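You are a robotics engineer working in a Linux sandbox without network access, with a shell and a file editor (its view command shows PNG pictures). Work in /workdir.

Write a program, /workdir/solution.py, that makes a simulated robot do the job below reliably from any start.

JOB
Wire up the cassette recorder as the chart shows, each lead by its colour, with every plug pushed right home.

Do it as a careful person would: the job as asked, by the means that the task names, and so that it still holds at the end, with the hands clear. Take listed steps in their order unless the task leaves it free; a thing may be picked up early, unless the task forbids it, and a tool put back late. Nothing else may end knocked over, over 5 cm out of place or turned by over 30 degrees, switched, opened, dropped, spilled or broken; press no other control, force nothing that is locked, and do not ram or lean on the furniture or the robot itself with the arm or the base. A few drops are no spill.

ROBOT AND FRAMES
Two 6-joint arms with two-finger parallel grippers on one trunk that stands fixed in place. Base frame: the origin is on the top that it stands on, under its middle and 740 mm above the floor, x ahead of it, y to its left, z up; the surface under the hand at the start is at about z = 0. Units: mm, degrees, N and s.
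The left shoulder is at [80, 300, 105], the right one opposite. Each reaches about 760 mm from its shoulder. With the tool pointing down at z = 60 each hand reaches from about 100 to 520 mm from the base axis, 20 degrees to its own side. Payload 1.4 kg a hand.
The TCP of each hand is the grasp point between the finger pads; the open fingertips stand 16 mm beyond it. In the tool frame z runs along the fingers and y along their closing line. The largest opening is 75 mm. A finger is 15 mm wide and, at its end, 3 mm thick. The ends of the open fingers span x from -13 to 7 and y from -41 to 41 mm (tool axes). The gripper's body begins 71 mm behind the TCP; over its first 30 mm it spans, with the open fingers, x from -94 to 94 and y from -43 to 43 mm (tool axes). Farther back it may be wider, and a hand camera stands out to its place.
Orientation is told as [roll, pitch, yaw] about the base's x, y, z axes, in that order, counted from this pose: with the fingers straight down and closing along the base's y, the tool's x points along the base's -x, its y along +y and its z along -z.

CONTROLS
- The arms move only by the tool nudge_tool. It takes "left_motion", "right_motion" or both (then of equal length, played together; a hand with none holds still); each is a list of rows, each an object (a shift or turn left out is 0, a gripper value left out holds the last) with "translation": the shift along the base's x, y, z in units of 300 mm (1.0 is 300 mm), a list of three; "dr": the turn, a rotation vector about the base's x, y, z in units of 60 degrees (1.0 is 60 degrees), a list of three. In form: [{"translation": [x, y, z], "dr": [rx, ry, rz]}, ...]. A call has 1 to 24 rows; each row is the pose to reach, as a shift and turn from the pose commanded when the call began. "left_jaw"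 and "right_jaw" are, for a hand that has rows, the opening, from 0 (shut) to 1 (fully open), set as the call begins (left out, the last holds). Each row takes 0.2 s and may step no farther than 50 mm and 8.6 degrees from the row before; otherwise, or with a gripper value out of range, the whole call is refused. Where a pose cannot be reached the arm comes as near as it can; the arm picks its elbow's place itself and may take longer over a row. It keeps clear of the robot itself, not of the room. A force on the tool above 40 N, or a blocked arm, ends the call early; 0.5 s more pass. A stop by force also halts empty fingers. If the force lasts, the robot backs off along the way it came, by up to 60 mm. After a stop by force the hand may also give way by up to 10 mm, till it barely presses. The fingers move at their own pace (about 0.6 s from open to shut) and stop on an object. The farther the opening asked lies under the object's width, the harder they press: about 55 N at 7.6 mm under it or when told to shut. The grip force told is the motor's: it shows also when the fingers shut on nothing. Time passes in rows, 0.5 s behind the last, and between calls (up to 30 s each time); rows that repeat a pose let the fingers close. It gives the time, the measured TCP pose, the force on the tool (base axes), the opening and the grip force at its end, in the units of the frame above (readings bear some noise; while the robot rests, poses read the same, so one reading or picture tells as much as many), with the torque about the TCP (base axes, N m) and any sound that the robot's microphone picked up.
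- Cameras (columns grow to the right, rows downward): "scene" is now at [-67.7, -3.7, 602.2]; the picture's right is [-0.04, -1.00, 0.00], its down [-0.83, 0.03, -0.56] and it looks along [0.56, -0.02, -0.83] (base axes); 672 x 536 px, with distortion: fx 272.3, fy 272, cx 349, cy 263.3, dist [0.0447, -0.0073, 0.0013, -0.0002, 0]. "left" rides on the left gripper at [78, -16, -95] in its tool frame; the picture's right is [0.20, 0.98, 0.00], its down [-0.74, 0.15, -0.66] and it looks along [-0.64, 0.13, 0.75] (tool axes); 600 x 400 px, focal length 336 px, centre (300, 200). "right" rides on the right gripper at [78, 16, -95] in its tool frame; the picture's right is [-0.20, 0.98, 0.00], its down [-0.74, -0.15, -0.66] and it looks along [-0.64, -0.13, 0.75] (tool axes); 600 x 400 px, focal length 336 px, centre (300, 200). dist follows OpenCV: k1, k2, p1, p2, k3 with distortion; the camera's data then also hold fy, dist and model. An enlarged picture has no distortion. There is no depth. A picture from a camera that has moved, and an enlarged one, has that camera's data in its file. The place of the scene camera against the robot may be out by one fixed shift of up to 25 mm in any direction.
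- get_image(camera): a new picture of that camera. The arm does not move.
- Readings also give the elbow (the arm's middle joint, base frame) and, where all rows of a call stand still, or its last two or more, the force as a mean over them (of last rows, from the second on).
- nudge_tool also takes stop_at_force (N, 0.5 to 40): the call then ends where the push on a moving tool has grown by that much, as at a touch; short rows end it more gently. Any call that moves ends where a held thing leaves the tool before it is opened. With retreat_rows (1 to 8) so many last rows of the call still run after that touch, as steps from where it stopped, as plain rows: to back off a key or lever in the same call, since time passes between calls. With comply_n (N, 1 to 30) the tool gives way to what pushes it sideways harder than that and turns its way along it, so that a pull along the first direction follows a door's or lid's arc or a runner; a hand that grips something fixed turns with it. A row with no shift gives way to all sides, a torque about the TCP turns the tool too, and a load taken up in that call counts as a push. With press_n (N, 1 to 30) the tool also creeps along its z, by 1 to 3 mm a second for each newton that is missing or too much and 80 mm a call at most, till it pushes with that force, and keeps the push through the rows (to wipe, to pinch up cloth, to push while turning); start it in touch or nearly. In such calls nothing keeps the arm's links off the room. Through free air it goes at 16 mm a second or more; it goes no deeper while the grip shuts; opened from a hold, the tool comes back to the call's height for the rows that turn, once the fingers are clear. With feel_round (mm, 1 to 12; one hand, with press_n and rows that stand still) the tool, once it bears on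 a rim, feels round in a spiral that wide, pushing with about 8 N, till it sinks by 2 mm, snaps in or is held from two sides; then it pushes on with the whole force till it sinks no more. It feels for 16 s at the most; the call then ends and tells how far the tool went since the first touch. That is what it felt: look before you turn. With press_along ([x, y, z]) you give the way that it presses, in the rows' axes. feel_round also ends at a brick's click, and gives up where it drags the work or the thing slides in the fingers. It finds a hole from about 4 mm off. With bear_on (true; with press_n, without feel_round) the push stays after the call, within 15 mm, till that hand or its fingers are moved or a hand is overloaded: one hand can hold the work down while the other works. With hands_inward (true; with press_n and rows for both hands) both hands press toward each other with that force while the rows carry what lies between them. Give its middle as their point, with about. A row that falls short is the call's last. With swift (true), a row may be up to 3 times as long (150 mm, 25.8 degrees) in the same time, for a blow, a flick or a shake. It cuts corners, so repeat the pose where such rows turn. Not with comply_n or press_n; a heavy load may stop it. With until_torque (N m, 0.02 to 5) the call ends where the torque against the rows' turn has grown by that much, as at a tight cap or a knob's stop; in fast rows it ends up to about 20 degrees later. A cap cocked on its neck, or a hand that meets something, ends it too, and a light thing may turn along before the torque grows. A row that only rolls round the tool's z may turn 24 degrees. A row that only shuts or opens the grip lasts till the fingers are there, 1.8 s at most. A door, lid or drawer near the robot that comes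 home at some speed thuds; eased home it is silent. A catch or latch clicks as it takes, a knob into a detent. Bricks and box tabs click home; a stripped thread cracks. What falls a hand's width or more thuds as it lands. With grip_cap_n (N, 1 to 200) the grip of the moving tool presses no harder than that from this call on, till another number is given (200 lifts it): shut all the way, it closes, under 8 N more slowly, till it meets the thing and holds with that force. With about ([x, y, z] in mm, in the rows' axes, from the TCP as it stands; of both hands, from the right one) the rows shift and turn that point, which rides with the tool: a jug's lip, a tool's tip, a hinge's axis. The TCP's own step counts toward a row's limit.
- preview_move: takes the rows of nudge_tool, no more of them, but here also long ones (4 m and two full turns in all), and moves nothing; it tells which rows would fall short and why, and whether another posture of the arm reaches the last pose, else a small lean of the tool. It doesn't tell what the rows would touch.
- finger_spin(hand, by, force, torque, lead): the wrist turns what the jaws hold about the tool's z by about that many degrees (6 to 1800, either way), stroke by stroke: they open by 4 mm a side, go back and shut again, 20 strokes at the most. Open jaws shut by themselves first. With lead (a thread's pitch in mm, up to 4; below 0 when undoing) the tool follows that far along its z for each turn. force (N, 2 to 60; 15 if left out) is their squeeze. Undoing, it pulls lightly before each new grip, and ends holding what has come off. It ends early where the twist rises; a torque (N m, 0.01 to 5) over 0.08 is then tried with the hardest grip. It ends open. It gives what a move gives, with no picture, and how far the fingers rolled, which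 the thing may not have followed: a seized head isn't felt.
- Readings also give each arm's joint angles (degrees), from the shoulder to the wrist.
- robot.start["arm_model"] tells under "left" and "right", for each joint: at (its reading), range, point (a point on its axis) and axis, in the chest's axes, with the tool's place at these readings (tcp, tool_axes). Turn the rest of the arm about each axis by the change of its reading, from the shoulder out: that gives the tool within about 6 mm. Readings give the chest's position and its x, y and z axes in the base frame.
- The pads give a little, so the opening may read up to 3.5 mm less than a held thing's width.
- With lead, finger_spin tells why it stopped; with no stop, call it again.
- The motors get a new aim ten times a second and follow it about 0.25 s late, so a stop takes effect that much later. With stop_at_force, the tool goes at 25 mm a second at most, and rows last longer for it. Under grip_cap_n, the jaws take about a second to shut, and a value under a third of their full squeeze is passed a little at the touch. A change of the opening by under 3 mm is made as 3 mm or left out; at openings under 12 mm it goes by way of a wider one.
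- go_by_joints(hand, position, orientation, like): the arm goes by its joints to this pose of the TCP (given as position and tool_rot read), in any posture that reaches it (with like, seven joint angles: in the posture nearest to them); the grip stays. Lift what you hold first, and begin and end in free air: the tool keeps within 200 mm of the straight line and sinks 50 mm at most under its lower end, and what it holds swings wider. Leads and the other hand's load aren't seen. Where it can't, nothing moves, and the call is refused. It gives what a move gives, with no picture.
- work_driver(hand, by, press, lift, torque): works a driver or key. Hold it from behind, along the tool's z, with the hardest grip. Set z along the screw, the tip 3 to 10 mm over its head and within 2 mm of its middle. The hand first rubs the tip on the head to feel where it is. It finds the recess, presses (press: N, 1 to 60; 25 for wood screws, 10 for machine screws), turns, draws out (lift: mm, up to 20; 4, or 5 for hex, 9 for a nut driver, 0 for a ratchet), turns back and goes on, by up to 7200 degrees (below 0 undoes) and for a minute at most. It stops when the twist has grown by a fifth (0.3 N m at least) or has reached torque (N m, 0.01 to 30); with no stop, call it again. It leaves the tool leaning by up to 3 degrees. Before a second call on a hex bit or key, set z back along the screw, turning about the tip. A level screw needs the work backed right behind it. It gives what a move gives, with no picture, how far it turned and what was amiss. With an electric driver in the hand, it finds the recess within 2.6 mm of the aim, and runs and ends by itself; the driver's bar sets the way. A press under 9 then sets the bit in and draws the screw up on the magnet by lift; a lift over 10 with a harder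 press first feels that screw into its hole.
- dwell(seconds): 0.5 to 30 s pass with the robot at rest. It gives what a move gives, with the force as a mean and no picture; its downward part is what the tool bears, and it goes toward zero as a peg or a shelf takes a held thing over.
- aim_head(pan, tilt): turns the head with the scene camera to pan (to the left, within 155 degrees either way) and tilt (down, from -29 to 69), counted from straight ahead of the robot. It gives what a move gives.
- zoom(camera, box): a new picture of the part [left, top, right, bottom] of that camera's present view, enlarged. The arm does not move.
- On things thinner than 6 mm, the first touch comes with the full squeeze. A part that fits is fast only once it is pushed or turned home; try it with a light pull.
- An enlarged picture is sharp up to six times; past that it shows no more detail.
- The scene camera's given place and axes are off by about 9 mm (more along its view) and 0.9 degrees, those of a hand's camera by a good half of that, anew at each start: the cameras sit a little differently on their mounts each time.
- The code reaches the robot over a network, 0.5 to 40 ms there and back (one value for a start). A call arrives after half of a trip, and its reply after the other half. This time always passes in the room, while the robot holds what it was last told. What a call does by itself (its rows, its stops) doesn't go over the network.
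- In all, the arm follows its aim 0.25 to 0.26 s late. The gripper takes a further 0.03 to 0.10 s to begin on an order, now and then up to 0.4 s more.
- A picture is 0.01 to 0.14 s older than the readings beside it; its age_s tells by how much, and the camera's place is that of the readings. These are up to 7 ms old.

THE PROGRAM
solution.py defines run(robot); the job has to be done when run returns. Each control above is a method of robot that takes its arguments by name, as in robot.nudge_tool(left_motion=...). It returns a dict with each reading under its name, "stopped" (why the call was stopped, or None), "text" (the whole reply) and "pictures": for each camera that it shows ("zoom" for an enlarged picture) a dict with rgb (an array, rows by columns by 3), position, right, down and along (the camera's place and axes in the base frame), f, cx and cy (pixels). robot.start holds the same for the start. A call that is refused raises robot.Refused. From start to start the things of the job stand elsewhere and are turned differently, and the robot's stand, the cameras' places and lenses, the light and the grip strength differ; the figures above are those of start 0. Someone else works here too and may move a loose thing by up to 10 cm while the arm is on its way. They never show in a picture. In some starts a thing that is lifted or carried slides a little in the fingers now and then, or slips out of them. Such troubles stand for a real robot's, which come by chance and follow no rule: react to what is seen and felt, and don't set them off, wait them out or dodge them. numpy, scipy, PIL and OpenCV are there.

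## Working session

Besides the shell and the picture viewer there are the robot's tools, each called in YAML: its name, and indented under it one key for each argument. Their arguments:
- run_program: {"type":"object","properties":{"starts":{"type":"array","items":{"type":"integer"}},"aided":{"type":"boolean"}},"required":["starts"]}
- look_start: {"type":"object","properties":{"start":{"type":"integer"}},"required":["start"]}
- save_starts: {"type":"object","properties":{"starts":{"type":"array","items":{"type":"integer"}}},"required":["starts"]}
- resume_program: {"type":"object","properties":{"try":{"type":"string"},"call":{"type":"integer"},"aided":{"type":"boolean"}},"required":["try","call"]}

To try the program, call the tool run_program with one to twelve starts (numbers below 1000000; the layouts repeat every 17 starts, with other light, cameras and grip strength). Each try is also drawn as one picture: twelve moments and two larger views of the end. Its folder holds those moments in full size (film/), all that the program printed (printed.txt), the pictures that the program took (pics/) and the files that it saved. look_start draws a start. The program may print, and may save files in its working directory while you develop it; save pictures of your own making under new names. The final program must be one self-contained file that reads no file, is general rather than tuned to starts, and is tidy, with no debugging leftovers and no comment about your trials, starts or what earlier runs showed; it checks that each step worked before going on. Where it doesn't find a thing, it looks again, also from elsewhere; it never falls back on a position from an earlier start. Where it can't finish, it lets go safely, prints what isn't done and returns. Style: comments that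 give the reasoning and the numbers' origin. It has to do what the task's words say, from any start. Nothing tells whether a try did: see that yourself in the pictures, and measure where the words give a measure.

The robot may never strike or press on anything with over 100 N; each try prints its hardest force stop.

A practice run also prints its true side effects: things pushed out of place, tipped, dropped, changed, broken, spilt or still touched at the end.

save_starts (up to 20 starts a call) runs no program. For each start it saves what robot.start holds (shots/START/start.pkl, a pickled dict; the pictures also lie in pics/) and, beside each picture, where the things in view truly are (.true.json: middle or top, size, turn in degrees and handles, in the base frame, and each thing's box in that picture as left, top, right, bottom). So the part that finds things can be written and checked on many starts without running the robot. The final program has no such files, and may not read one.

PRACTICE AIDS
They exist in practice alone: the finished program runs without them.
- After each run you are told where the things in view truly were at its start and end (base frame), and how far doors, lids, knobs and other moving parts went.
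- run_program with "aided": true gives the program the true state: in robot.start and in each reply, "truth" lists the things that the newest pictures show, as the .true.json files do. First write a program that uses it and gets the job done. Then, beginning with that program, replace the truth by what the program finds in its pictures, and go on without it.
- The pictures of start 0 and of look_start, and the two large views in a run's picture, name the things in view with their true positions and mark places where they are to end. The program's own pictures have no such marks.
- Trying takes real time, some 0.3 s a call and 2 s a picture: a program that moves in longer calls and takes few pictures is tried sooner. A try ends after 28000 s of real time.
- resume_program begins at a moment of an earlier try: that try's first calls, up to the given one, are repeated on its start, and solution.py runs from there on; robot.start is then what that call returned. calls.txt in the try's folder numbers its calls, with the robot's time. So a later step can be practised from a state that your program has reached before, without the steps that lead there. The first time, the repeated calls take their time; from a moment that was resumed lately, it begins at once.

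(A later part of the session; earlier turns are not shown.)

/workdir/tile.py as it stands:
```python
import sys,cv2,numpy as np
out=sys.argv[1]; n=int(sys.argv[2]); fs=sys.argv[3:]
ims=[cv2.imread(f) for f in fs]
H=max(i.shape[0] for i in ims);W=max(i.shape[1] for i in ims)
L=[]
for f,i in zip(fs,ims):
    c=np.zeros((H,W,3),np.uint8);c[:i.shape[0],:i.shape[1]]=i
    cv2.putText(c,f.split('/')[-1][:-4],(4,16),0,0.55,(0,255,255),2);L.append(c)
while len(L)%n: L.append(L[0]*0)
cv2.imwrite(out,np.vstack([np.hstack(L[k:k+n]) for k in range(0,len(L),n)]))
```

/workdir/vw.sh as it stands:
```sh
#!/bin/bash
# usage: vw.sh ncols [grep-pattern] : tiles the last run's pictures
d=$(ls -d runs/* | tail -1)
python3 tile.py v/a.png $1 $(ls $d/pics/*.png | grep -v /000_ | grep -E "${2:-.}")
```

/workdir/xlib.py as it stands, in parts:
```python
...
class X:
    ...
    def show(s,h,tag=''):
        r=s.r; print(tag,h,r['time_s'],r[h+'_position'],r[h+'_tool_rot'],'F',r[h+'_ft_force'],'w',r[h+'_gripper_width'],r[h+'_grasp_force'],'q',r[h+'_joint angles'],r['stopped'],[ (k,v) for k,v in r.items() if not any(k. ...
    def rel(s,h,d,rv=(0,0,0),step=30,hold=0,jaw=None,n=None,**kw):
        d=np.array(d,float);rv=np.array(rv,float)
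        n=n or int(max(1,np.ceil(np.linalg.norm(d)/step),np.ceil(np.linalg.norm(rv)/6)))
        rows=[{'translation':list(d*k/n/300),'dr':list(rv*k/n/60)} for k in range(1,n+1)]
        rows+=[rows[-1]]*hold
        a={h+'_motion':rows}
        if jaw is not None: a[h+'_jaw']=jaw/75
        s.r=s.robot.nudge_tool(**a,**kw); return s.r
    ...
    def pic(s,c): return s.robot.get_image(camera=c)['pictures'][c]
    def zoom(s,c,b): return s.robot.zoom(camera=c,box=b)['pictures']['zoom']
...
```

View /workdir/v/a.png

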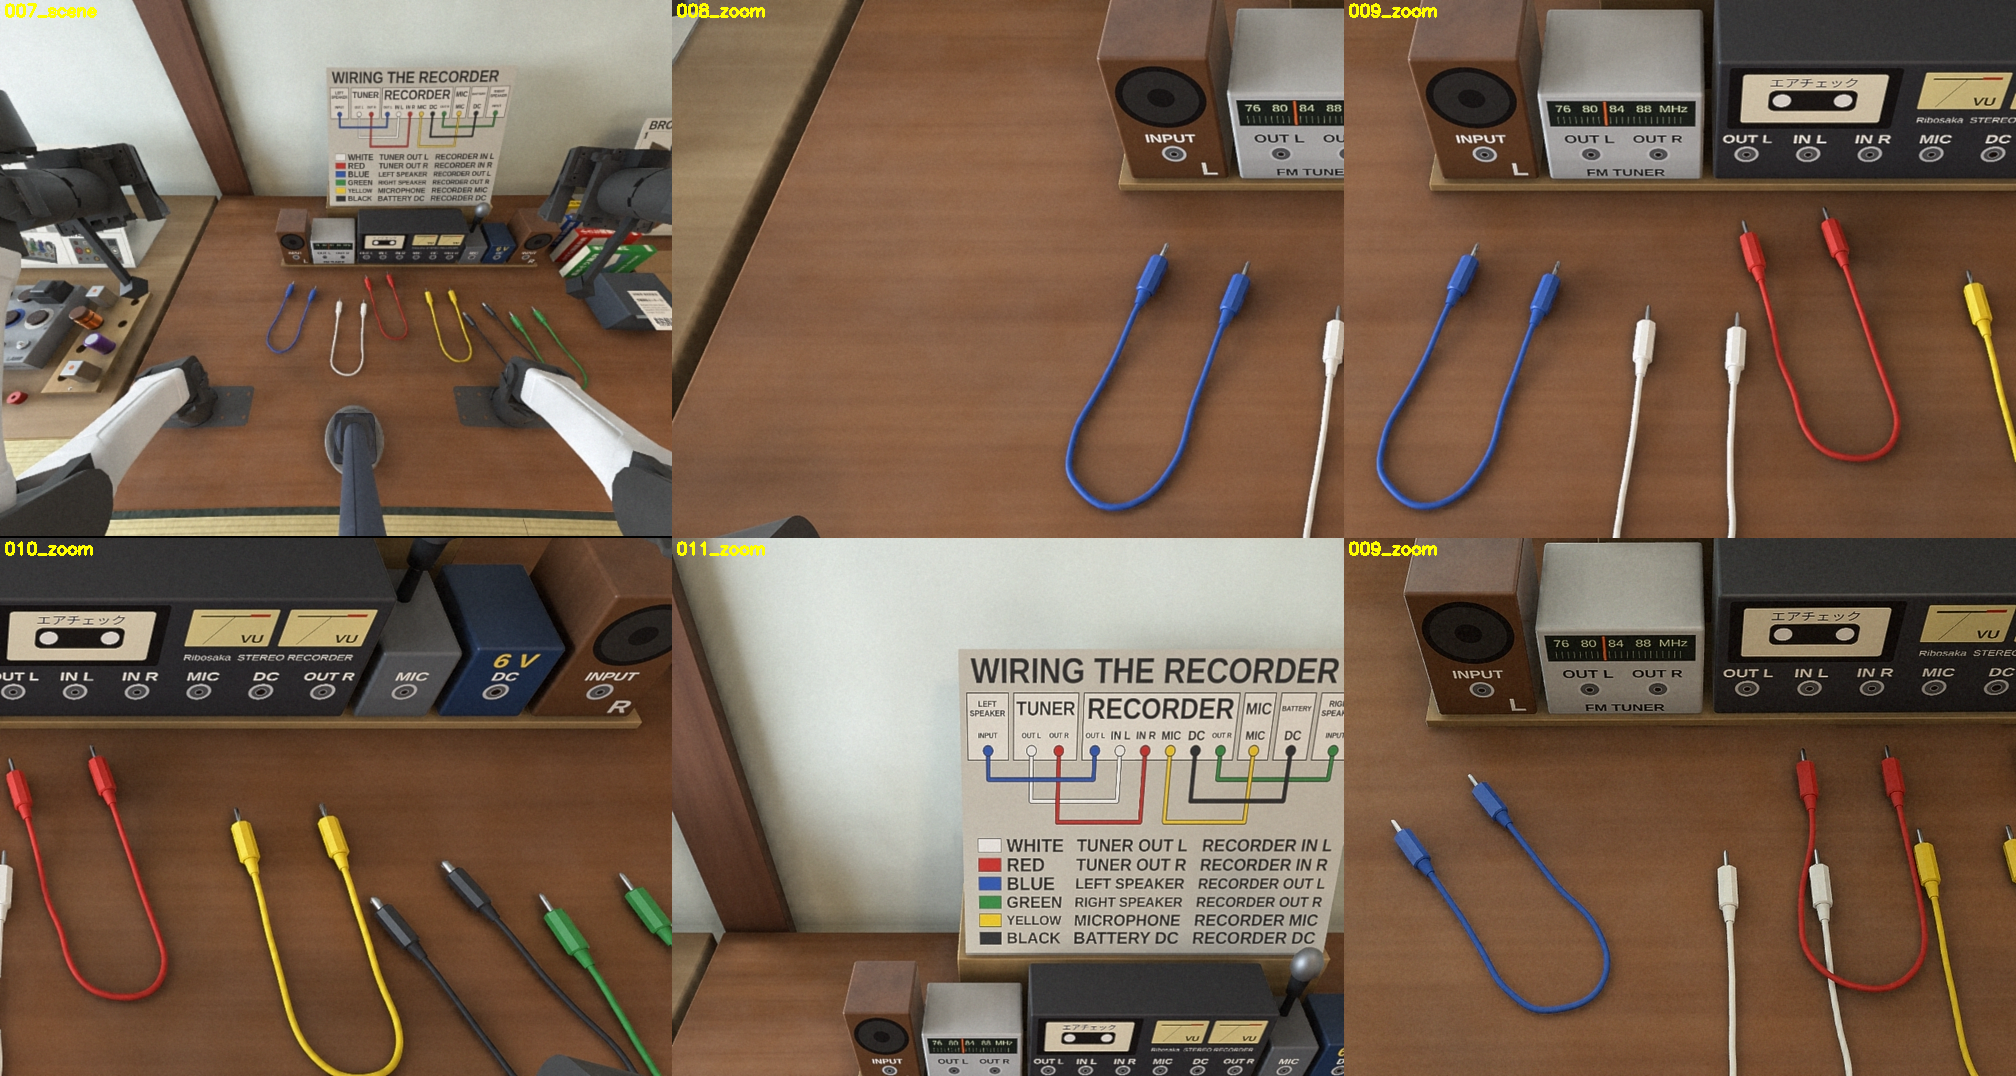

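```bash
cd /workdir; mkdir -p src; cat > dev.py <<'E'
import json,glob,os,cv2,numpy as np
np.set_printoptions(precision=2,suppress=True,linewidth=200)
def load(path):
    d=json.load(open(path[:-4]+'.json')); d['rgb']=cv2.imread(path)[:,:,::-1].copy(); return d
def pics(run,kind=''): return [f for f in sorted(glob.glob(f'runs/{run}/pics/*{kind}.png'),key=lambda f:int(os.path.basename(f).split('_')[0]))]
def save(name,rgb):
    a=np.clip(rgb,0,255).astype(np.uint8)
    cv2.imwrite(f'v/{name}.png',a[:,:,::-1] if a.ndim==3 else a)
def source(*parts):
    g={}
    for f in sorted(glob.glob('src/p*.py')):
        if not parts or any(p in f for p in parts): exec(compile(open(f).read(),f,'exec'),g)
    return g
def tile(ims,n):
    H=max(i.shape[0] for i in ims);W=max(i.shape[1] for i in ims);L=[]
    for i in ims:
        c=np.zeros((H,W,3),np.uint8); i=np.clip(i,0,255).astype(np.uint8)
        c[:i.shape[0],:i.shape[1]]=i if i.ndim==3 else i[...,None];L.append(c)
    while len(L)%n: L.append(L[0]*0)
    return np.vstack([np.hstack(L[k:k+n]) for k in range(0,len(L),n)])
E
cat > src/p1_geom.py <<'E'
import itertools

import cv2
import numpy as np
from scipy import ndimage
from scipy.optimize import least_squares, minimize
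from scipy.spatial.transform import Rotation

# ---------------------------------------------------------------- geometry

X, Y, Z = np.eye(3)


def turn(rotvec_deg):
    return Rotation.from_rotvec(rotvec_deg, degrees=True).as_matrix()


def rotvec(matrix):
    return Rotation.from_matrix(matrix).as_rotvec(degrees=True)


def heading(yaw):
    return np.array([np.cos(np.radians(yaw)), np.sin(np.radians(yaw)), 0.0])


def wrap(angle):
    return (angle + 180.0) % 360.0 - 180.0


def unit(v):
    return v / np.maximum(np.linalg.norm(v, axis=-1, keepdims=True), 1e-9)


class Pose:
    """A rigid motion: x -> R x + p."""

    def __init__(self, R, p):
        self.R, self.p = np.asarray(R, float), np.asarray(p, float)

    def __call__(self, points):
        return np.asarray(points, float) @ self.R.T + self.p

    def __matmul__(self, other):
        return Pose(self.R @ other.R, self(other.p))

    def inv(self):
        return Pose(self.R.T, -self.R.T @ self.p)

    def nudged(self, six):
        """Shifted by six[:3] (mm) and turned about its own place by six[3:] (degrees)."""
        return Pose(turn(six[3:6]) @ self.R, self.p + six[:3])


class View:
    """A pinhole picture with the camera's pose in some frame."""

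    def __init__(self, rgb, f, centre, pose):
        self.rgb, self.f, self.centre, self.pose = rgb, f, np.asarray(centre, float), pose

    @classmethod
    def of(cls, picture):
        axes = np.column_stack([picture["right"], picture["down"], picture["along"]])
        pose = Pose(Rotation.from_matrix(axes).as_matrix(), picture["position"])
        # The given centre counts from the picture's corner, array indices from a pixel's middle.
        centre = [picture["cx"] - 0.5, picture["cy"] - 0.5]
        return cls(np.asarray(picture["rgb"], np.float32), picture["f"], centre, pose)

    def at(self, pose):
        return View(self.rgb, self.f, self.centre, pose)

    def project(self, points):
        local = (np.asarray(points, float) - self.pose.p) @ self.pose.R
        return self.centre + self.f * local[..., :2] / np.maximum(local[..., 2:], 1e-3)

    def hit(self, pixels, axis, level):
        """Where the pixels' rays meet the plane on which that coordinate has that value."""
        flat = (np.asarray(pixels, float) - self.centre) / self.f
        rays = np.concatenate([flat, np.ones_like(flat[..., :1])], -1) @ self.pose.R.T
        return self.pose.p + rays * ((level - self.pose.p[axis]) / rays[..., axis:axis + 1])

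    def margin(self, pixels):
        """How far the pixels lie inside the picture."""
        size = np.array(self.rgb.shape[1::-1]) - 1
        return np.minimum(pixels, size - pixels).min(-1)


def sample(image, pixels):
    """Bilinear values of an image at an array of (column, row) places."""
    flat = np.clip(pixels, -9, 9999).reshape(-1, 2).astype(np.float32)
    rows = -(-len(flat) // 1024)
    padded = np.resize(flat, (rows, 1024, 2))
    values = cv2.remap(image, padded, None, cv2.INTER_LINEAR, borderMode=cv2.BORDER_REPLICATE)
    values = values.reshape((rows * 1024,) + image.shape[2:])[:len(flat)]
    return values.reshape(pixels.shape[:-1] + image.shape[2:])


class Grid:
    """Even points on a plane, onto which pictures are laid to undo their perspective."""

    def __init__(self, origin, across, down, size, step):
        self.origin, self.step = np.asarray(origin, float), step
        self.axes = np.array([across, down], float)
        self.shape = (int(size[1] / step), int(size[0] / step))

    def point(self, pixels):
        return self.origin + self.step * np.asarray(pixels, float) @ self.axes

    def pixel(self, points):
        return (np.asarray(points, float) - self.origin) @ self.axes.T / self.step

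    def paint(self, views):
        """The colours on the grid, each from the view that has it farthest from its border."""
        points = self.point(np.dstack(np.indices(self.shape)[::-1]))
        image, best = np.zeros(self.shape + (3,), np.float32), np.zeros(self.shape)
        for view in views:
            pixels = view.project(points)
            margin = view.margin(pixels)
            better = margin > best
            if better.any():
                image[better] = sample(view.rgb, pixels[better])
                best[better] = margin[better]
        return image, best > 1


def grey(rgb):
    return rgb.mean(-1).astype(np.float32)


def peak(score, row, col):
    """A maximum's place to a fraction of a pixel, as (column, row)."""
    def offset(a, b, c):
        return float(np.clip((a - c) / min(2 * (a - 2 * b + c), -1e-9), -1, 1))
    return np.array([col + offset(*score[row, col - 1:col + 2]),
                     row + offset(*score[row - 1:row + 2, col])])


E
cat > t.py <<'E'
from dev import *
g=source('p1'); globals().update(g)
vs=[View.of(load(f)) for f in pics('003_start0','zoom')[:3]]
a=heading(-1.364)
G=Grid(np.array([407.3,-33.6,0])+np.cross(Z,a)*330+Z*140,-np.cross(Z,a),-Z,(720,140),0.4)
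im,ok=G.paint(vs); save('a',im)
ys=[243.5,166.8,118.7,54.8,10.7,-33.6,-77.9,-121.7,-165.6,-223.8,-288.7]
for y in ys[::2]+[-288.7]:
    c=np.array([407.3,-33.6,35])+np.cross(Z,a)*(y+33.6)
    r=np.arange(0,11,0.5); t=np.linspace(0,6.28,36)
    P=c+r[:,None,None]*(np.cos(t)[:,None]*np.cross(Z,a)+np.sin(t)[:,None]*Z)
    print(y,sample(grey(im),G.pixel(P)).mean(1).astype(int))
E
python3 t.py
```

```text
243.5 [ 22  19  16  22  53 108 109  84  77  77  78  75  71 104 168 179 180 150  72  51  55  56]
118.7 [ 20  20  15  24  71  93 106  86  74  77  76  73  88 119 144 171 170 163 159 155 154 154]
10.7 [ 21  21  17  22  65 111 112  86  78  81  82  77  79 122 169 189 180 130  73  44  44  45]
-77.9 [ 20  20  19  15  56 129 119  80  80  81  81  79  75 115 176 188 187 138  60  41  44  45]
-165.6 [ 23  22  17  28  75 109 114  91  80  82  82  78  80 124 172 192 181 128  73  42  45  46]
-288.7 [ 19  19  19  20  17  14  49 116  99  72  71  69  73 111 161 172 167 122  56  39  43  44]
-288.7 [ 19  19  19  20  17  14  49 116  99  72  71  69  73 111 161 172 167 122  56  39  43  44]
```

View /workdir/v/a.png

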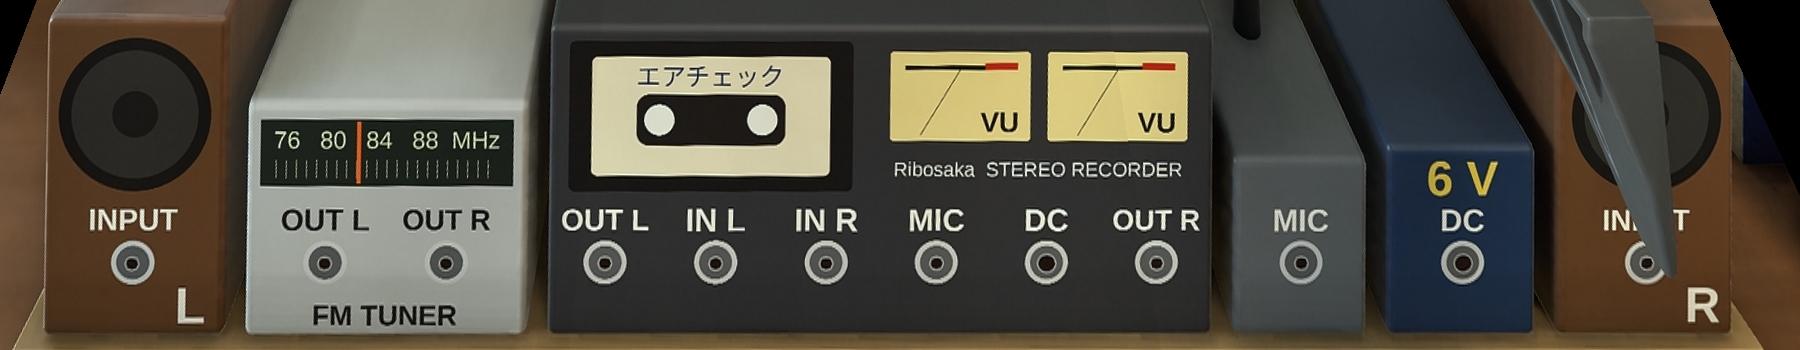

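```bash
cd /workdir; cat > src/p2_rack.py <<'E'
# ---------------------------------------------------------------- the rack of devices
# Rack frame: x into the devices' common front plane, y along it to the left from the recorder's
# middle, z up from the table.  All sizes are in mm, measured in straightened pictures.

SOCKET_NAMES = ["left speaker", "tuner OUT L", "tuner OUT R", "recorder OUT L", "recorder IN L",
                "recorder IN R", "recorder MIC", "recorder DC", "recorder OUT R", "microphone",
                "battery DC", "right speaker"]
SOCKET_Y = np.array([299.0, 222, 174, 110, 66, 22, -22, -66, -110, -168, -233, -306])
SOCKET_Z = 35.0
SOCKETS = np.column_stack([0 * SOCKET_Y, SOCKET_Y, 0 * SOCKET_Y + SOCKET_Z])
CONES = np.array([[0, SOCKET_Y[0], 94.5], [0, SOCKET_Y[-1], 94.5]])  # the speakers' middles
FACES = [(263, 335, 130), (142, 253, 100), (-132, 132, 128), (-194, -142, 76), (-262, -204, 80),
         (-342, -270, 130)]  # each device's front: from y, to y, top z
BOARD_TOP = 8.0
RING_LOOK = [(2.0, 20), (6.5, 85), (8.4, 185)]  # brightness up to each radius
CONE_LOOK = [(9.0, 25), (26.0, 42), (30.0, 20), (33.0, 65)]
FACE_GRID = Grid([0, 360, 140], -Y, -Z, (730, 140), 0.5)


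def round_template(look, step):
    half = int(look[-1][0] / step)
    radius = np.hypot(*(np.indices((2 * half + 1,) * 2) - half)) * step
    image = np.full(radius.shape, float(look[-1][1]))
    for edge, value in look[-2::-1]:
        image += (value - image) * np.clip((edge - radius) / step + 0.5, 0, 1)
    return image.astype(np.float32), (radius <= look[-1][0]).astype(np.float32), half


def find_round(image, grid, look, least):
    """Points on the grid where a round mark of that look is seen, the clearest first."""
    template, mask, half = round_template(look, grid.step)
    score = cv2.matchTemplate(grey(image), template, cv2.TM_CCOEFF_NORMED, mask=mask)
    score = np.nan_to_num(score, nan=0, posinf=0, neginf=0)
    tops = (score == ndimage.maximum_filter(score, half)) & (score > least) & (score <= 1)
    tops[[0, -1]] = tops[:, [0, -1]] = False
    places = sorted(zip(*np.nonzero(tops)), key=lambda place: -score[place])
    return np.array([grid.point(peak(score, *place) + half) for place in places]).reshape(-1, 3)


def find_rack(views):
    """The scene camera's pose in the rack frame from its views in the base frame, or None."""
    camera = views[0]
    for depth in (410, 360, 460, 310, 510):  # rings match when laid within about 60 mm of their plane
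        grid = Grid([depth, 650, 170], -Y, -Z, (1300, 270), 0.8)
        rings = find_round(grid.paint(views)[0], grid, RING_LOOK, 0.55)[:40]
        spots = camera.hit(camera.project(rings), 2, SOCKET_Z)[:, :2] @ [1, 1j]
        best = (0, None)
        for i, j in itertools.permutations(range(len(spots)), 2):
            # Take two rings as the recorder's outer sockets and count how many others then fit.
            scale = (spots[i] - spots[j]) / (1j * (SOCKET_Y[3] - SOCKET_Y[8]))
            if abs(abs(scale) - 1) < 0.08 and abs(np.angle(scale)) < 0.6:
                middle = (spots[i] + spots[j]) / 2
                gaps = abs(middle + scale * 1j * SOCKET_Y[:, None] - spots).min(1)
                best = max(best, ((gaps < 4).sum(), (middle, scale)), key=lambda b: b[0])
        if best[0] >= 10:
            middle, scale = best[1]
            rack = Pose(turn(np.angle(scale, deg=True) * Z), [middle.real, middle.imag, 0])
            pose = rack.inv() @ camera.pose
            # A row that seems too long or too short means that the camera stands nearer or farther.
            return Pose(pose.R, SOCKET_Z * Z + (pose.p - SOCKET_Z * Z) / abs(scale))
    return None


def refine_scene_pose(views, pose):
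    """Fit the scene camera's pose to the sockets and the speaker cones; None if too few are seen."""
    for _ in range(2):
        camera = views[0].at(pose)
        face = FACE_GRID.paint([view.at(pose) for view in views])[0]
        marks, pixels = [], []
        for known, look in ((SOCKETS, RING_LOOK), (CONES, CONE_LOOK)):
            found = find_round(face, FACE_GRID, look, 0.55)
            for point in known:
                near = found[np.linalg.norm(found - point, axis=1) < 6]
                if len(near):
                    marks.append(point)
                    pixels.append(camera.project(near[0]))
        if len(marks) < 10:
            return None

        def errors(six):
            seen = camera.at(pose.nudged(six)).hit(pixels, 0, 0)
            # Marks are found to 0.15 mm; the camera's axes are known to about a degree.
            return np.r_[(seen - marks)[:, 1:].ravel() / 0.15, six[3:]]
        pose = pose.nudged(least_squares(errors, np.zeros(6), loss="soft_l1").x)
    return pose


def pattern(image, step):
    """The fine pattern of a picture, free of its lighting."""
    level = np.log(cv2.GaussianBlur(grey(image), (0, 0), 0.7) + 25)
    return level - cv2.GaussianBlur(level, (0, 0), 4 / step)


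class Faces:
    """The devices' fronts as the scene camera saw them: a target by which a hand camera finds its
    true pose, which the arm's readings tell only to some millimetres and degrees."""

    def __init__(self, views):
        self.levels = []
        face, seen = FACE_GRID.paint(views)
        for step, half in ((1.0, 11), (0.5, 12)):  # patches of 23 mm to search, of 12 mm to measure
            grid = Grid(FACE_GRID.origin, -Y, -Z, (730, 140), step)
            where = FACE_GRID.pixel(grid.point(np.dstack(np.indices(grid.shape)[::-1])))
            image = pattern(sample(cv2.GaussianBlur(face, (0, 0), step), where), step)
            flat = np.zeros(grid.shape, np.uint8)
            for low, high, top in FACES:
                corners = grid.pixel([[0, high, top], [0, low, BOARD_TOP]]).astype(int)
                flat[corners[0, 1]:corners[1, 1], corners[0, 0]:corners[1, 0]] = 1
            flat &= sample(seen.astype(np.uint8), where)
            inside = cv2.erode(flat, np.ones((2 * half + 1,) * 2, np.uint8))
            spots = cv2.goodFeaturesToTrack(image, 400, 0.03, half * 0.8, mask=inside, blockSize=half)
            self.levels.append((grid, image, half, spots.reshape(-1, 2).astype(int)))

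    def _match(self, view, level, reach):
        """Points of the fronts and the pixels at which the view shows them."""
        grid, image, half, spots = self.levels[level]
        pad = int(reach / grid.step) + half
        wide = Grid(grid.point([-pad, -pad]), -Y, -Z,
                    (np.array(grid.shape[::-1]) + 2 * pad) * grid.step, grid.step)
        blur = 0.5 * grid.step * view.f / abs(view.pose.p[0])
        smooth = View(cv2.GaussianBlur(view.rgb, (0, 0), blur), view.f, view.centre, view.pose)
        laid, seen = wide.paint([smooth])
        laid = pattern(laid, grid.step) * seen
        points, found = [], []
        for col, row in spots:
            if seen[row + pad, col + pad]:
                patch = image[row - half:row + half + 1, col - half:col + half + 1]
                score = cv2.matchTemplate(laid[row:row + 2 * pad + 1, col:col + 2 * pad + 1], patch,
                                          cv2.TM_CCOEFF_NORMED)
                r, c = np.unravel_index(score[1:-1, 1:-1].argmax(), np.array(score.shape) - 2)
                if score[r + 1, c + 1] > (0.6, 0.8)[level]:
                    points.append(grid.point([col, row]))
                    found.append(wide.point(peak(score, r + 1, c + 1) + [col + half, row + half]))
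        return np.reshape(points, (-1, 3)), np.reshape(found, (-1, 3))

    def locate(self, view):
        """The camera's true pose from a view with a rough one; None if too little is seen."""
        guess = pose = view.pose
        for level, reach, noise in ((0, 45, 1.0), (0, 8, 0.5), (1, 3, 0.2), (1, 1.5, 0.15)):
            points, found = self._match(view.at(pose), level, reach)
            if len(points) >= 6 and reach > 10:
                # Rings and letters repeat, so far searches go astray: keep the shifts that agree.
                shift, gap = found - points, np.linalg.norm(points[:, None] - points, axis=2)
                agree = np.linalg.norm(shift[:, None] - shift, axis=2) < 2 + 0.12 * gap
                keep = (agree & (gap < 120))[(agree & (gap < 120)).sum(1).argmax()]
                points, found = points[keep], found[keep]
            if len(points) < 6:
                return None
            pixels = view.at(pose).project(found)

            def errors(six):
                moved = pose.nudged(six)
                off = (view.at(moved).hit(pixels, 0, 0) - points)[:, 1:].ravel() / noise
                off = off / (1 + (off / 2.5) ** 2) ** 0.25  # stray matches count for less
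                return np.r_[off, (moved.p - guess.p) / 20, rotvec(moved.R @ guess.R.T) / 3]
            pose = pose.nudged(least_squares(errors, np.zeros(6)).x)
        miss = np.linalg.norm(view.at(pose).hit(pixels, 0, 0) - points, axis=1)
        self.last = (len(points), (miss < 0.6).sum(), np.median(miss), points, view.at(pose).hit(pixels, 0, 0) - points)
        good = points[miss < 0.6]
        return pose if len(good) >= 14 and np.ptp(good[:, 1]) > 50 else None


E
cat > t.py <<'E'
from dev import *
import time
g=source('p1','p2'); globals().update(g)
for run in ['009_start2','009_start3','009_start7','009_start11','009_start15']:
    vs=[View.of(load(f)) for f in pics(run,'zoom')[:3]]
    t=time.time(); p=find_rack(vs); p2=refine_scene_pose(vs,p)
    rack=vs[0].pose@p2.inv()
    print(run,rack.p,rotvec(rack.R),p2.p-p.p,time.time()-t)
    face=FACE_GRID.paint([v.at(p2) for v in vs])[0]
    f=find_round(face,FACE_GRID,RING_LOOK,.55); 
    print(np.array([ (f-s)[np.linalg.norm(f-s,axis=1).argmin()][1:] for s in SOCKETS]).T, find_round(face,FACE_GRID,CONE_LOOK,.55)[:3].ravel())
# hand
vs=[View.of(load(f)) for f in pics('003_start0','zoom')[:3]]
p=find_rack(vs); p=refine_scene_pose(vs,p); rack=vs[0].pose@p.inv(); print(rack.p,rotvec(rack.R))
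F=Faces([v.at(p) for v in vs]); print([len(l[3]) for l in F.levels])
flat=Pose(turn(rotvec(rack.R)*Z),rack.p*[1,1,0])
for f in pics('004_start0','left')+pics('007_start0','left')[1:]+pics('008_start0','left')+pics('004_start0','right'):
    v=View.of(load(f)); g0=flat.inv()@v.pose; t=time.time(); q=F.locate(v.at(g0))
    print(f[5:],None if q is None else (q.p-g0.p,rotvec(q.R@g0.R.T)),F.last[:3] if hasattr(F,'last') else '',round(time.time()-t,2))
E
python3 t.py
```

```text
009_start2 [397.86  60.14  20.97] [ 0.1  -0.54 -0.3 ] [4.19 1.64 5.61] 0.7905690670013428
[[ 0.03  0.22 -0.2   0.4   0.21 -0.   -0.07 -0.12 -0.04  0.02  0.36 -0.14]
 [-0.05 -0.07 -0.07  0.01  0.04  0.02  0.04  0.06  0.05  0.01  0.03  0.04]] [   0.   -306.01   93.99    0.    297.7    94.55]
009_start3 [407.45  58.23   1.77] [ 0.19 -0.38 -0.43] [2.7  3.15 4.59] 0.7944865226745605
[[ 0.03  0.22 -0.21  0.36  0.2   0.01 -0.07 -0.12 -0.04  0.03  0.37 -0.12]
 [-0.06 -0.06 -0.07  0.02  0.02  0.02  0.02  0.08  0.04  0.01  0.05  0.03]] [   0.   -306.03   93.98    0.    297.7    94.56]
009_start7 [ 400.56 -157.49   14.52] [-0.52 -0.64 -0.1 ] [ 3.08 -7.93  9.05] 0.7972688674926758
[[ 0.06  0.18 -0.23  0.37  0.19 -0.   -0.09 -0.16 -0.06  0.03  0.38 -0.09]
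 [-0.03 -0.02 -0.03  0.05  0.07  0.01 -0.    0.03  0.04 -0.06  0.01 -0.04]] [  0.   298.3   94.45]
009_start11 [ 402.53 -157.55    8.7 ] [-0.59 -0.32 -0.49] [-0.15 -8.97  6.8 ] 0.768543004989624
[[ 0.06  0.24 -0.22  0.36  0.18 -0.02 -0.09 -0.13 -0.05  0.02  0.38 -0.09]
 [ 0.03 -0.02 -0.06  0.04  0.02  0.02  0.03  0.04  0.02 -0.04 -0.01 -0.02]] [  0.   298.27  94.45]
009_start15 [397.6  -34.69  19.92] [-0.2  -0.21  0.49] [ 0.78 -3.13  3.26] 0.7979633808135986
[[ 0.04  0.22 -0.2   0.39  0.2   0.02 -0.06 -0.11 -0.09 -0.01  0.29 -0.24]
 [-0.06 -0.04 -0.08 -0.    0.04  0.07  0.05  0.06  0.02 -0.01  0.04  0.04]] [   0.   -305.94   93.93    0.    298.02   94.53]
[406.6  -55.78   0.49] [ 0.04 -0.16 -1.32]
[101, 241]
004_start0/pics/000_left.png (array([  6.92, -13.44,   4.87]), array([1.24, 0.43, 0.33])) (48, np.int64(48), np.float64(0.15219443182263193)) 0.25
004_start0/pics/002_left.png (array([ 2.24, -8.76, -0.94]), array([ 0.12, -0.22,  0.36])) (41, np.int64(40), np.float64(0.23643667775328836)) 0.26
004_start0/pics/004_left.png (array([  1.29, -10.1 ,   0.27]), array([ 0.25, -0.08,  0.49])) (79, np.int64(77), np.float64(0.22123320108532096)) 0.26
004_start0/pics/007_left.png (array([ -0.49, -11.6 ,   0.26]), array([ 0.36, -0.18,  0.9 ])) (81, np.int64(80), np.float64(0.18805184097896213)) 0.27
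004_start0/pics/010_left.png (array([ 1.  , -9.8 , -1.67]), array([ 0.17, -0.38,  0.46])) (72, np.int64(69), np.float64(0.23297265098572564)) 0.28
004_start0/pics/012_left.png (array([ 3.17, -9.18, -0.08]), array([ 0.2 ,  0.26, -0.19])) (79, np.int64(61), np.float64(0.4510319499843276)) 0.31
007_start0/pics/003_left.png (array([ 3.13, -7.69,  4.21]), array([-0.13,  1.39, -0.62])) (106, np.int64(83), np.float64(0.35377311201836653)) 0.3
007_start0/pics/006_left.png (array([ 2.84, -7.98,  1.87]), array([-0.16,  0.78, -0.51])) (93, np.int64(75), np.float64(0.4198969700603065)) 0.31
007_start0/pics/018_left.png (array([ 1.37, -8.48, -0.47]), array([-0.14, -0.02, -0.86])) (74, np.int64(57), np.float64(0.49866662883355944)) 0.3
008_start0/pics/021_left.png (array([ 1.11, -7.56, -4.06]), array([-0.06, -0.86, -1.01])) (71, np.int64(60), np.float64(0.3064044345780486)) 0.31
008_start0/pics/029_left.png (array([ 1.33, -8.58,  0.13]), array([ 0.19,  0.71, -0.32])) (124, np.int64(100), np.float64(0.32214355846486425)) 0.31
004_start0/pics/000_right.png (array([ 1.14, -5.15,  7.47]), array([-1.2 ,  2.3 , -0.17])) (40, np.int64(40), np.float64(0.1845332588133057)) 0.24
004_start0/pics/057_right.png (array([ 1.53, 27.1 ,  5.07]), array([-2.66,  1.88, -1.98])) (21, np.int64(17), np.float64(0.2904792071943642)) 0.33
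```

```bash
cd /workdir; cat > t.py <<'E'
from dev import *
g=source('p1','p2'); globals().update(g)
vs=[View.of(load(f)) for f in pics('003_start0','zoom')[:3]]
p=find_rack(vs); p=refine_scene_pose(vs,p); rack=vs[0].pose@p.inv()
F=Faces([v.at(p) for v in vs])
flat=Pose(turn(rotvec(rack.R)*Z),rack.p*[1,1,0])
out=[]
for f in ['runs/004_start0/pics/012_left.png','runs/008_start0/pics/029_left.png','runs/007_start0/pics/003_left.png']:
    v=View.of(load(f)); g0=flat.inv()@v.pose; q=F.locate(v.at(g0))
    im=FACE_GRID.paint([v.at(q)])[0].astype(np.uint8).copy()
    for P,d in zip(*F.last[3:]):
        a=FACE_GRID.pixel(P);b=FACE_GRID.pixel(P+d*20)
        cv2.circle(im,tuple(a.astype(int)),2,(255,0,0),-1);cv2.line(im,tuple(a.astype(int)),tuple(b.astype(int)),(0,255,0),1)
    out.append(im[:,:1000])
save('a',cv2.resize(tile(out,1),None,fx=1.3,fy=1.3))
E
python3 t.py
```

```text
(no output)
```

View /workdir/v/a.png

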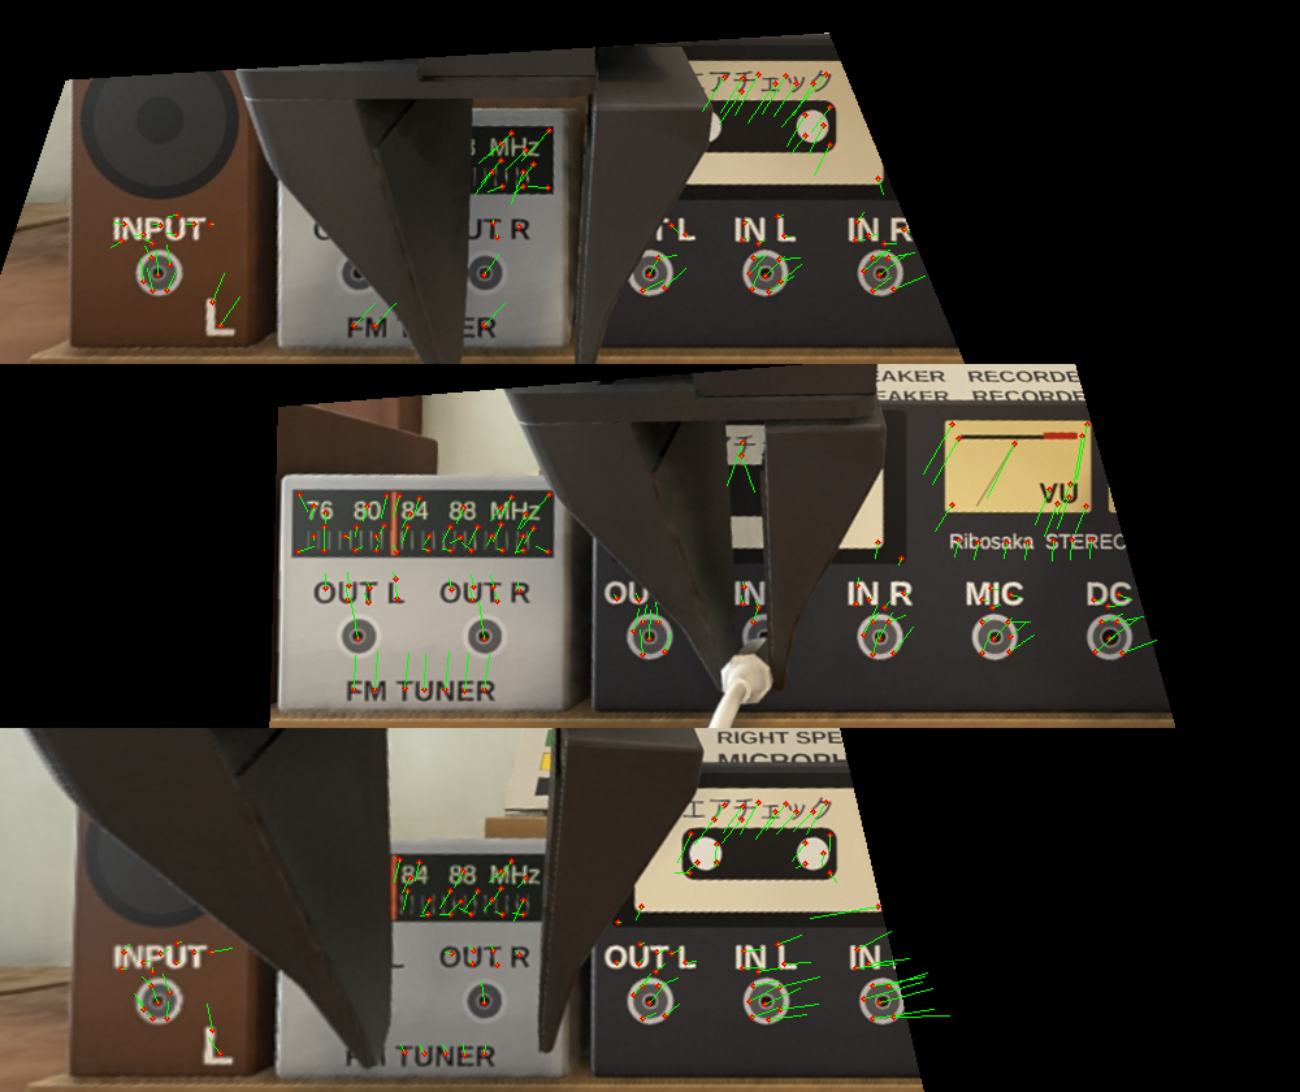

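```bash
cd /workdir; cat > t.py <<'E'
from dev import *
g=source('p1','p2'); globals().update(g)
vs=[View.of(load(f)) for f in pics('003_start0','zoom')[:3]]
p=find_rack(vs); p=refine_scene_pose(vs,p); rack=vs[0].pose@p.inv()
F=Faces([v.at(p) for v in vs])
flat=Pose(turn(rotvec(rack.R)*Z),rack.p*[1,1,0])
D=[]
for f in pics('004_start0','left')[1:]+pics('007_start0','left')[1:]+pics('008_start0','left'):
    v=View.of(load(f)); g0=flat.inv()@v.pose; q=F.locate(v.at(g0))
    P,d=F.last[3:]; D.append((v,q,P,v.at(q).project(P+d),g0))
def res(x,free):
    g=np.zeros(7); g[free]=x[:len(free)]; out=[]
    for k,(v,q,P,px,g0) in enumerate(D):
        w=View(v.rgb,v.f*(1+g[2]/100),v.centre+g[3:5],q.nudged(x[len(free)+6*k:][:6]))
        n=(px-w.centre)/w.f; pp=w.centre+w.f*n*(1+g[5]/100*(n**2).sum(1,keepdims=True))
        Q=P.copy(); Q[:,2]+=(P[:,2]-35)*g[0]/100; Q[:,1]+=(P[:,2]-35)*g[1]/100+(P[:,2]-35)*P[:,1]/300*g[6]/100
        out.append((w.hit(pp,0,0)-Q)[:,1:].ravel())
    return np.concatenate(out)
for free in ([],[0],[0,1],[0,1,6],[0,1,2,6],[0,1,5,6],[0,1,2,3,4,5,6]):
    r=least_squares(res,np.zeros(len(free)+6*len(D)),args=(free,),loss='soft_l1',f_scale=0.2)
    print(free,r.x[:len(free)],np.median(abs(r.fun)),r.fun.std())
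    if free==[0,1,6]:
        for k,(v,q,P,px,g0) in enumerate(D):
            w=q.nudged(r.x[len(free)+6*k:][:6]); print('   ',w.p-g0.p,rotvec(w.R@g0.R.T))
E
python3 t.py
```

```text
[] [] 0.16659662016529353 0.300902850748689
[0] [-1.7] 0.09030884466166356 0.18724113531635653
[0, 1] [-1.57  1.03] 0.052841738754281664 0.11776622091078331
[0, 1, 6] [-1.53  0.9   0.41] 0.05206951332263543 0.11726014689437689
    [ 3.44 -6.59 -2.35] [-0.   -0.4  -0.05]
    [ 3.88 -6.36 -1.93] [ 0.02 -0.31 -0.28]
    [ 3.83 -6.38 -2.26] [ 0.01 -0.38 -0.22]
    [ 3.93 -6.36 -2.14] [-0.02 -0.28 -0.26]
    [ 3.31 -9.05 -0.8 ] [ 0.2   0.14 -0.17]
    [ 3.55 -8.32 -0.95] [-0.07  0.09 -0.34]
    [ 3.63 -8.37 -1.02] [-0.15  0.05 -0.3 ]
    [ 2.45 -8.73 -0.47] [-0.14  0.06 -0.66]
    [ 2.43 -8.68 -1.57] [-0.1  -0.12 -0.63]
    [ 1.37 -8.61 -1.86] [ 0.14  0.18 -0.25]
[0, 1, 2, 6] [-1.52  0.97 -0.56  0.39] 0.05170007625634554 0.11726733557154163
[0, 1, 5, 6] [-1.53  0.9  -0.03  0.42] 0.051769908905903606 0.11735066241114019
[0, 1, 2, 3, 4, 5, 6] [-1.55  0.47 -4.19 -8.21  5.58 -0.01  0.08] 0.05121076941011182 0.1166879598251162
```

```bash
cd /workdir; tail -3 runs/008_start0/calls.txt; cat > e.py <<'E'
def run(robot):
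    x=X(robot); h='left'
    x.rel('right',[-15,0,5]); x.show('right')
    x.rel(h,[14,0,0],hold=2); x.show(h)
    x.zoom('right',[230,90,350,170])
    x.rel(h,[0,0,0],hold=4,press_n=15,press_along=[1,-0.02,0],feel_round=4); x.show(h); print(x.r['text'][-400:])
    x.zoom('right',[230,90,350,170]); x.pic(h)
    x.rel(h,[0,0,0],hold=14,press_n=28,press_along=[1,-0.02,0]); x.show(h)
    x.zoom('right',[230,90,350,170]); x.pic(h); x.zoom(h,[240,110,390,210])
E
cat xlib.py e.py > solution.py
```

```text
25 23.8 s zoom
26 23.8 s zoom
27 23.9 s get_image
```

resume_program:
  try: "008_start0"
  call: 23

```text
start 0: the program ran to its end; ended at 48 s after 10 calls; force stops 0; side effects: white lead b is still touched; picture: runs/010_start0/film.png
truly, at the start (base frame, mm): white lead middle [229.0, 98.0, 3.0]; white plug middle [316.0, 151.0, 6.0], turned -76.0 degrees; white plug middle [331.0, 93.0, 6.0], turned -76.0 degrees; red lead middle [215.0, -8.0, 3.0]; red plug middle [310.0, 31.0, 6.0], turned -85.0 degrees; red plug middle [315.0, -28.0, 6.0], turned -85.0 degrees; blue lead middle [177.0, 239.0, 3.0]; blue plug middle [276.0, 262.0, 6.0], turned -94.0 degrees; blue plug middle [272.0, 202.0, 6.0], turned -94.0 degrees; green lead middle [245.0, -361.0, 3.0]; green plug middle [324.0, -298.0, 6.0], turned -69.0 degrees; green plug middle [346.0, -353.0, 6.0], turned -69.0 degrees; yellow lead middle [227.0, -121.0, 3.0]; yellow plug middle [318.0, -75.0, 6.0], turned -81.0 degrees; yellow plug middle [328.0, -134.0, 6.0], turned -81.0 degrees; black lead middle [196.0, -199.0, 3.0]
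truly, at the end (base frame, mm): white lead middle [260.0, 45.0, 18.0]; white plug middle [318.0, 151.0, 7.0], turned -47.0 degrees; white plug middle [370.0, 5.0, 36.0], turned -89.0 degrees; red lead middle [215.0, -8.0, 3.0]; red plug middle [310.0, 31.0, 6.0], turned -85.0 degrees; red plug middle [315.0, -28.0, 6.0], turned -85.0 degrees; blue lead middle [177.0, 239.0, 3.0]; blue plug middle [276.0, 262.0, 6.0], turned -94.0 degrees; blue plug middle [272.0, 202.0, 6.0], turned -94.0 degrees; green lead middle [245.0, -361.0, 3.0]; green plug middle [324.0, -298.0, 6.0], turned -69.0 degrees; green plug middle [346.0, -353.0, 6.0], turned -69.0 degrees; yellow lead middle [227.0, -121.0, 3.0]; yellow plug middle [318.0, -75.0, 6.0], turned -81.0 degrees; yellow plug middle [328.0, -134.0, 6.0], turned -81.0 degrees; black lead middle [196.0, -199.0, 3.0]
 right 24.5 [327.9, -177.1, 60.7] [1.3, -35.1, 75.8] F [0.6, -0.4, -0.1] w 75.0 0.1 q [14.0, -3.8, 0.0, 125.1, 41.6, 58.9, -57.4] None []
 left 25.6 [361.4, 11.4, 49.3] [-1.1, -39.8, -0.6] F [-0.9, 0.7, -0.3] w 11.7 54.8 q [51.2, 16.1, 0.0, 108.2, 26.9, 118.8, 42.6] None []
 left 44.4 [372.1, 2.7, 46.3] [1.0, -36.2, -5.2] F [-8.6, -1.7, 4.4] w 11.7 54.9 q [49.7, 20.7, 0.0, 101.5, 31.0, 115.2, 38.7] None [('the left tool went since the first touch', [0.2, -7.7, 1.8])]
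t_gripper_width: 75.0
right_grasp_force: 0.1
right_joint angles: [14.0, -3.8, 0.0, 125.1, 41.6, 58.9, -57.4]
right_elbow: [63.0, -299.0, 368.2]
left joints allow a turn about the tool's z of: [160.0, -80.0]
the left tool went since the first touch: [0.2, -7.7, 1.8]
chest position: [-0.1, 0.0, 105.1]
chest axes: [[1.0, 0.0, 0.0001], [0.0, 1.0, 0.0], [-0.0001, 0.0, 1.0]]
head pan, tilt: [-2.3, 55.9]
 left 47.9 [366.1, 6.5, 48.5] [2.8, -30.6, -6.6] F [-28.1, 2.7, 8.7] w 11.7 54.8 q [48.8, 22.8, 0.0, 96.1, 39.3, 112.2, 38.6] None []
```

```bash
cd /workdir; ./vw.sh 3 'left|zoom'
```

```text
(no output)
```

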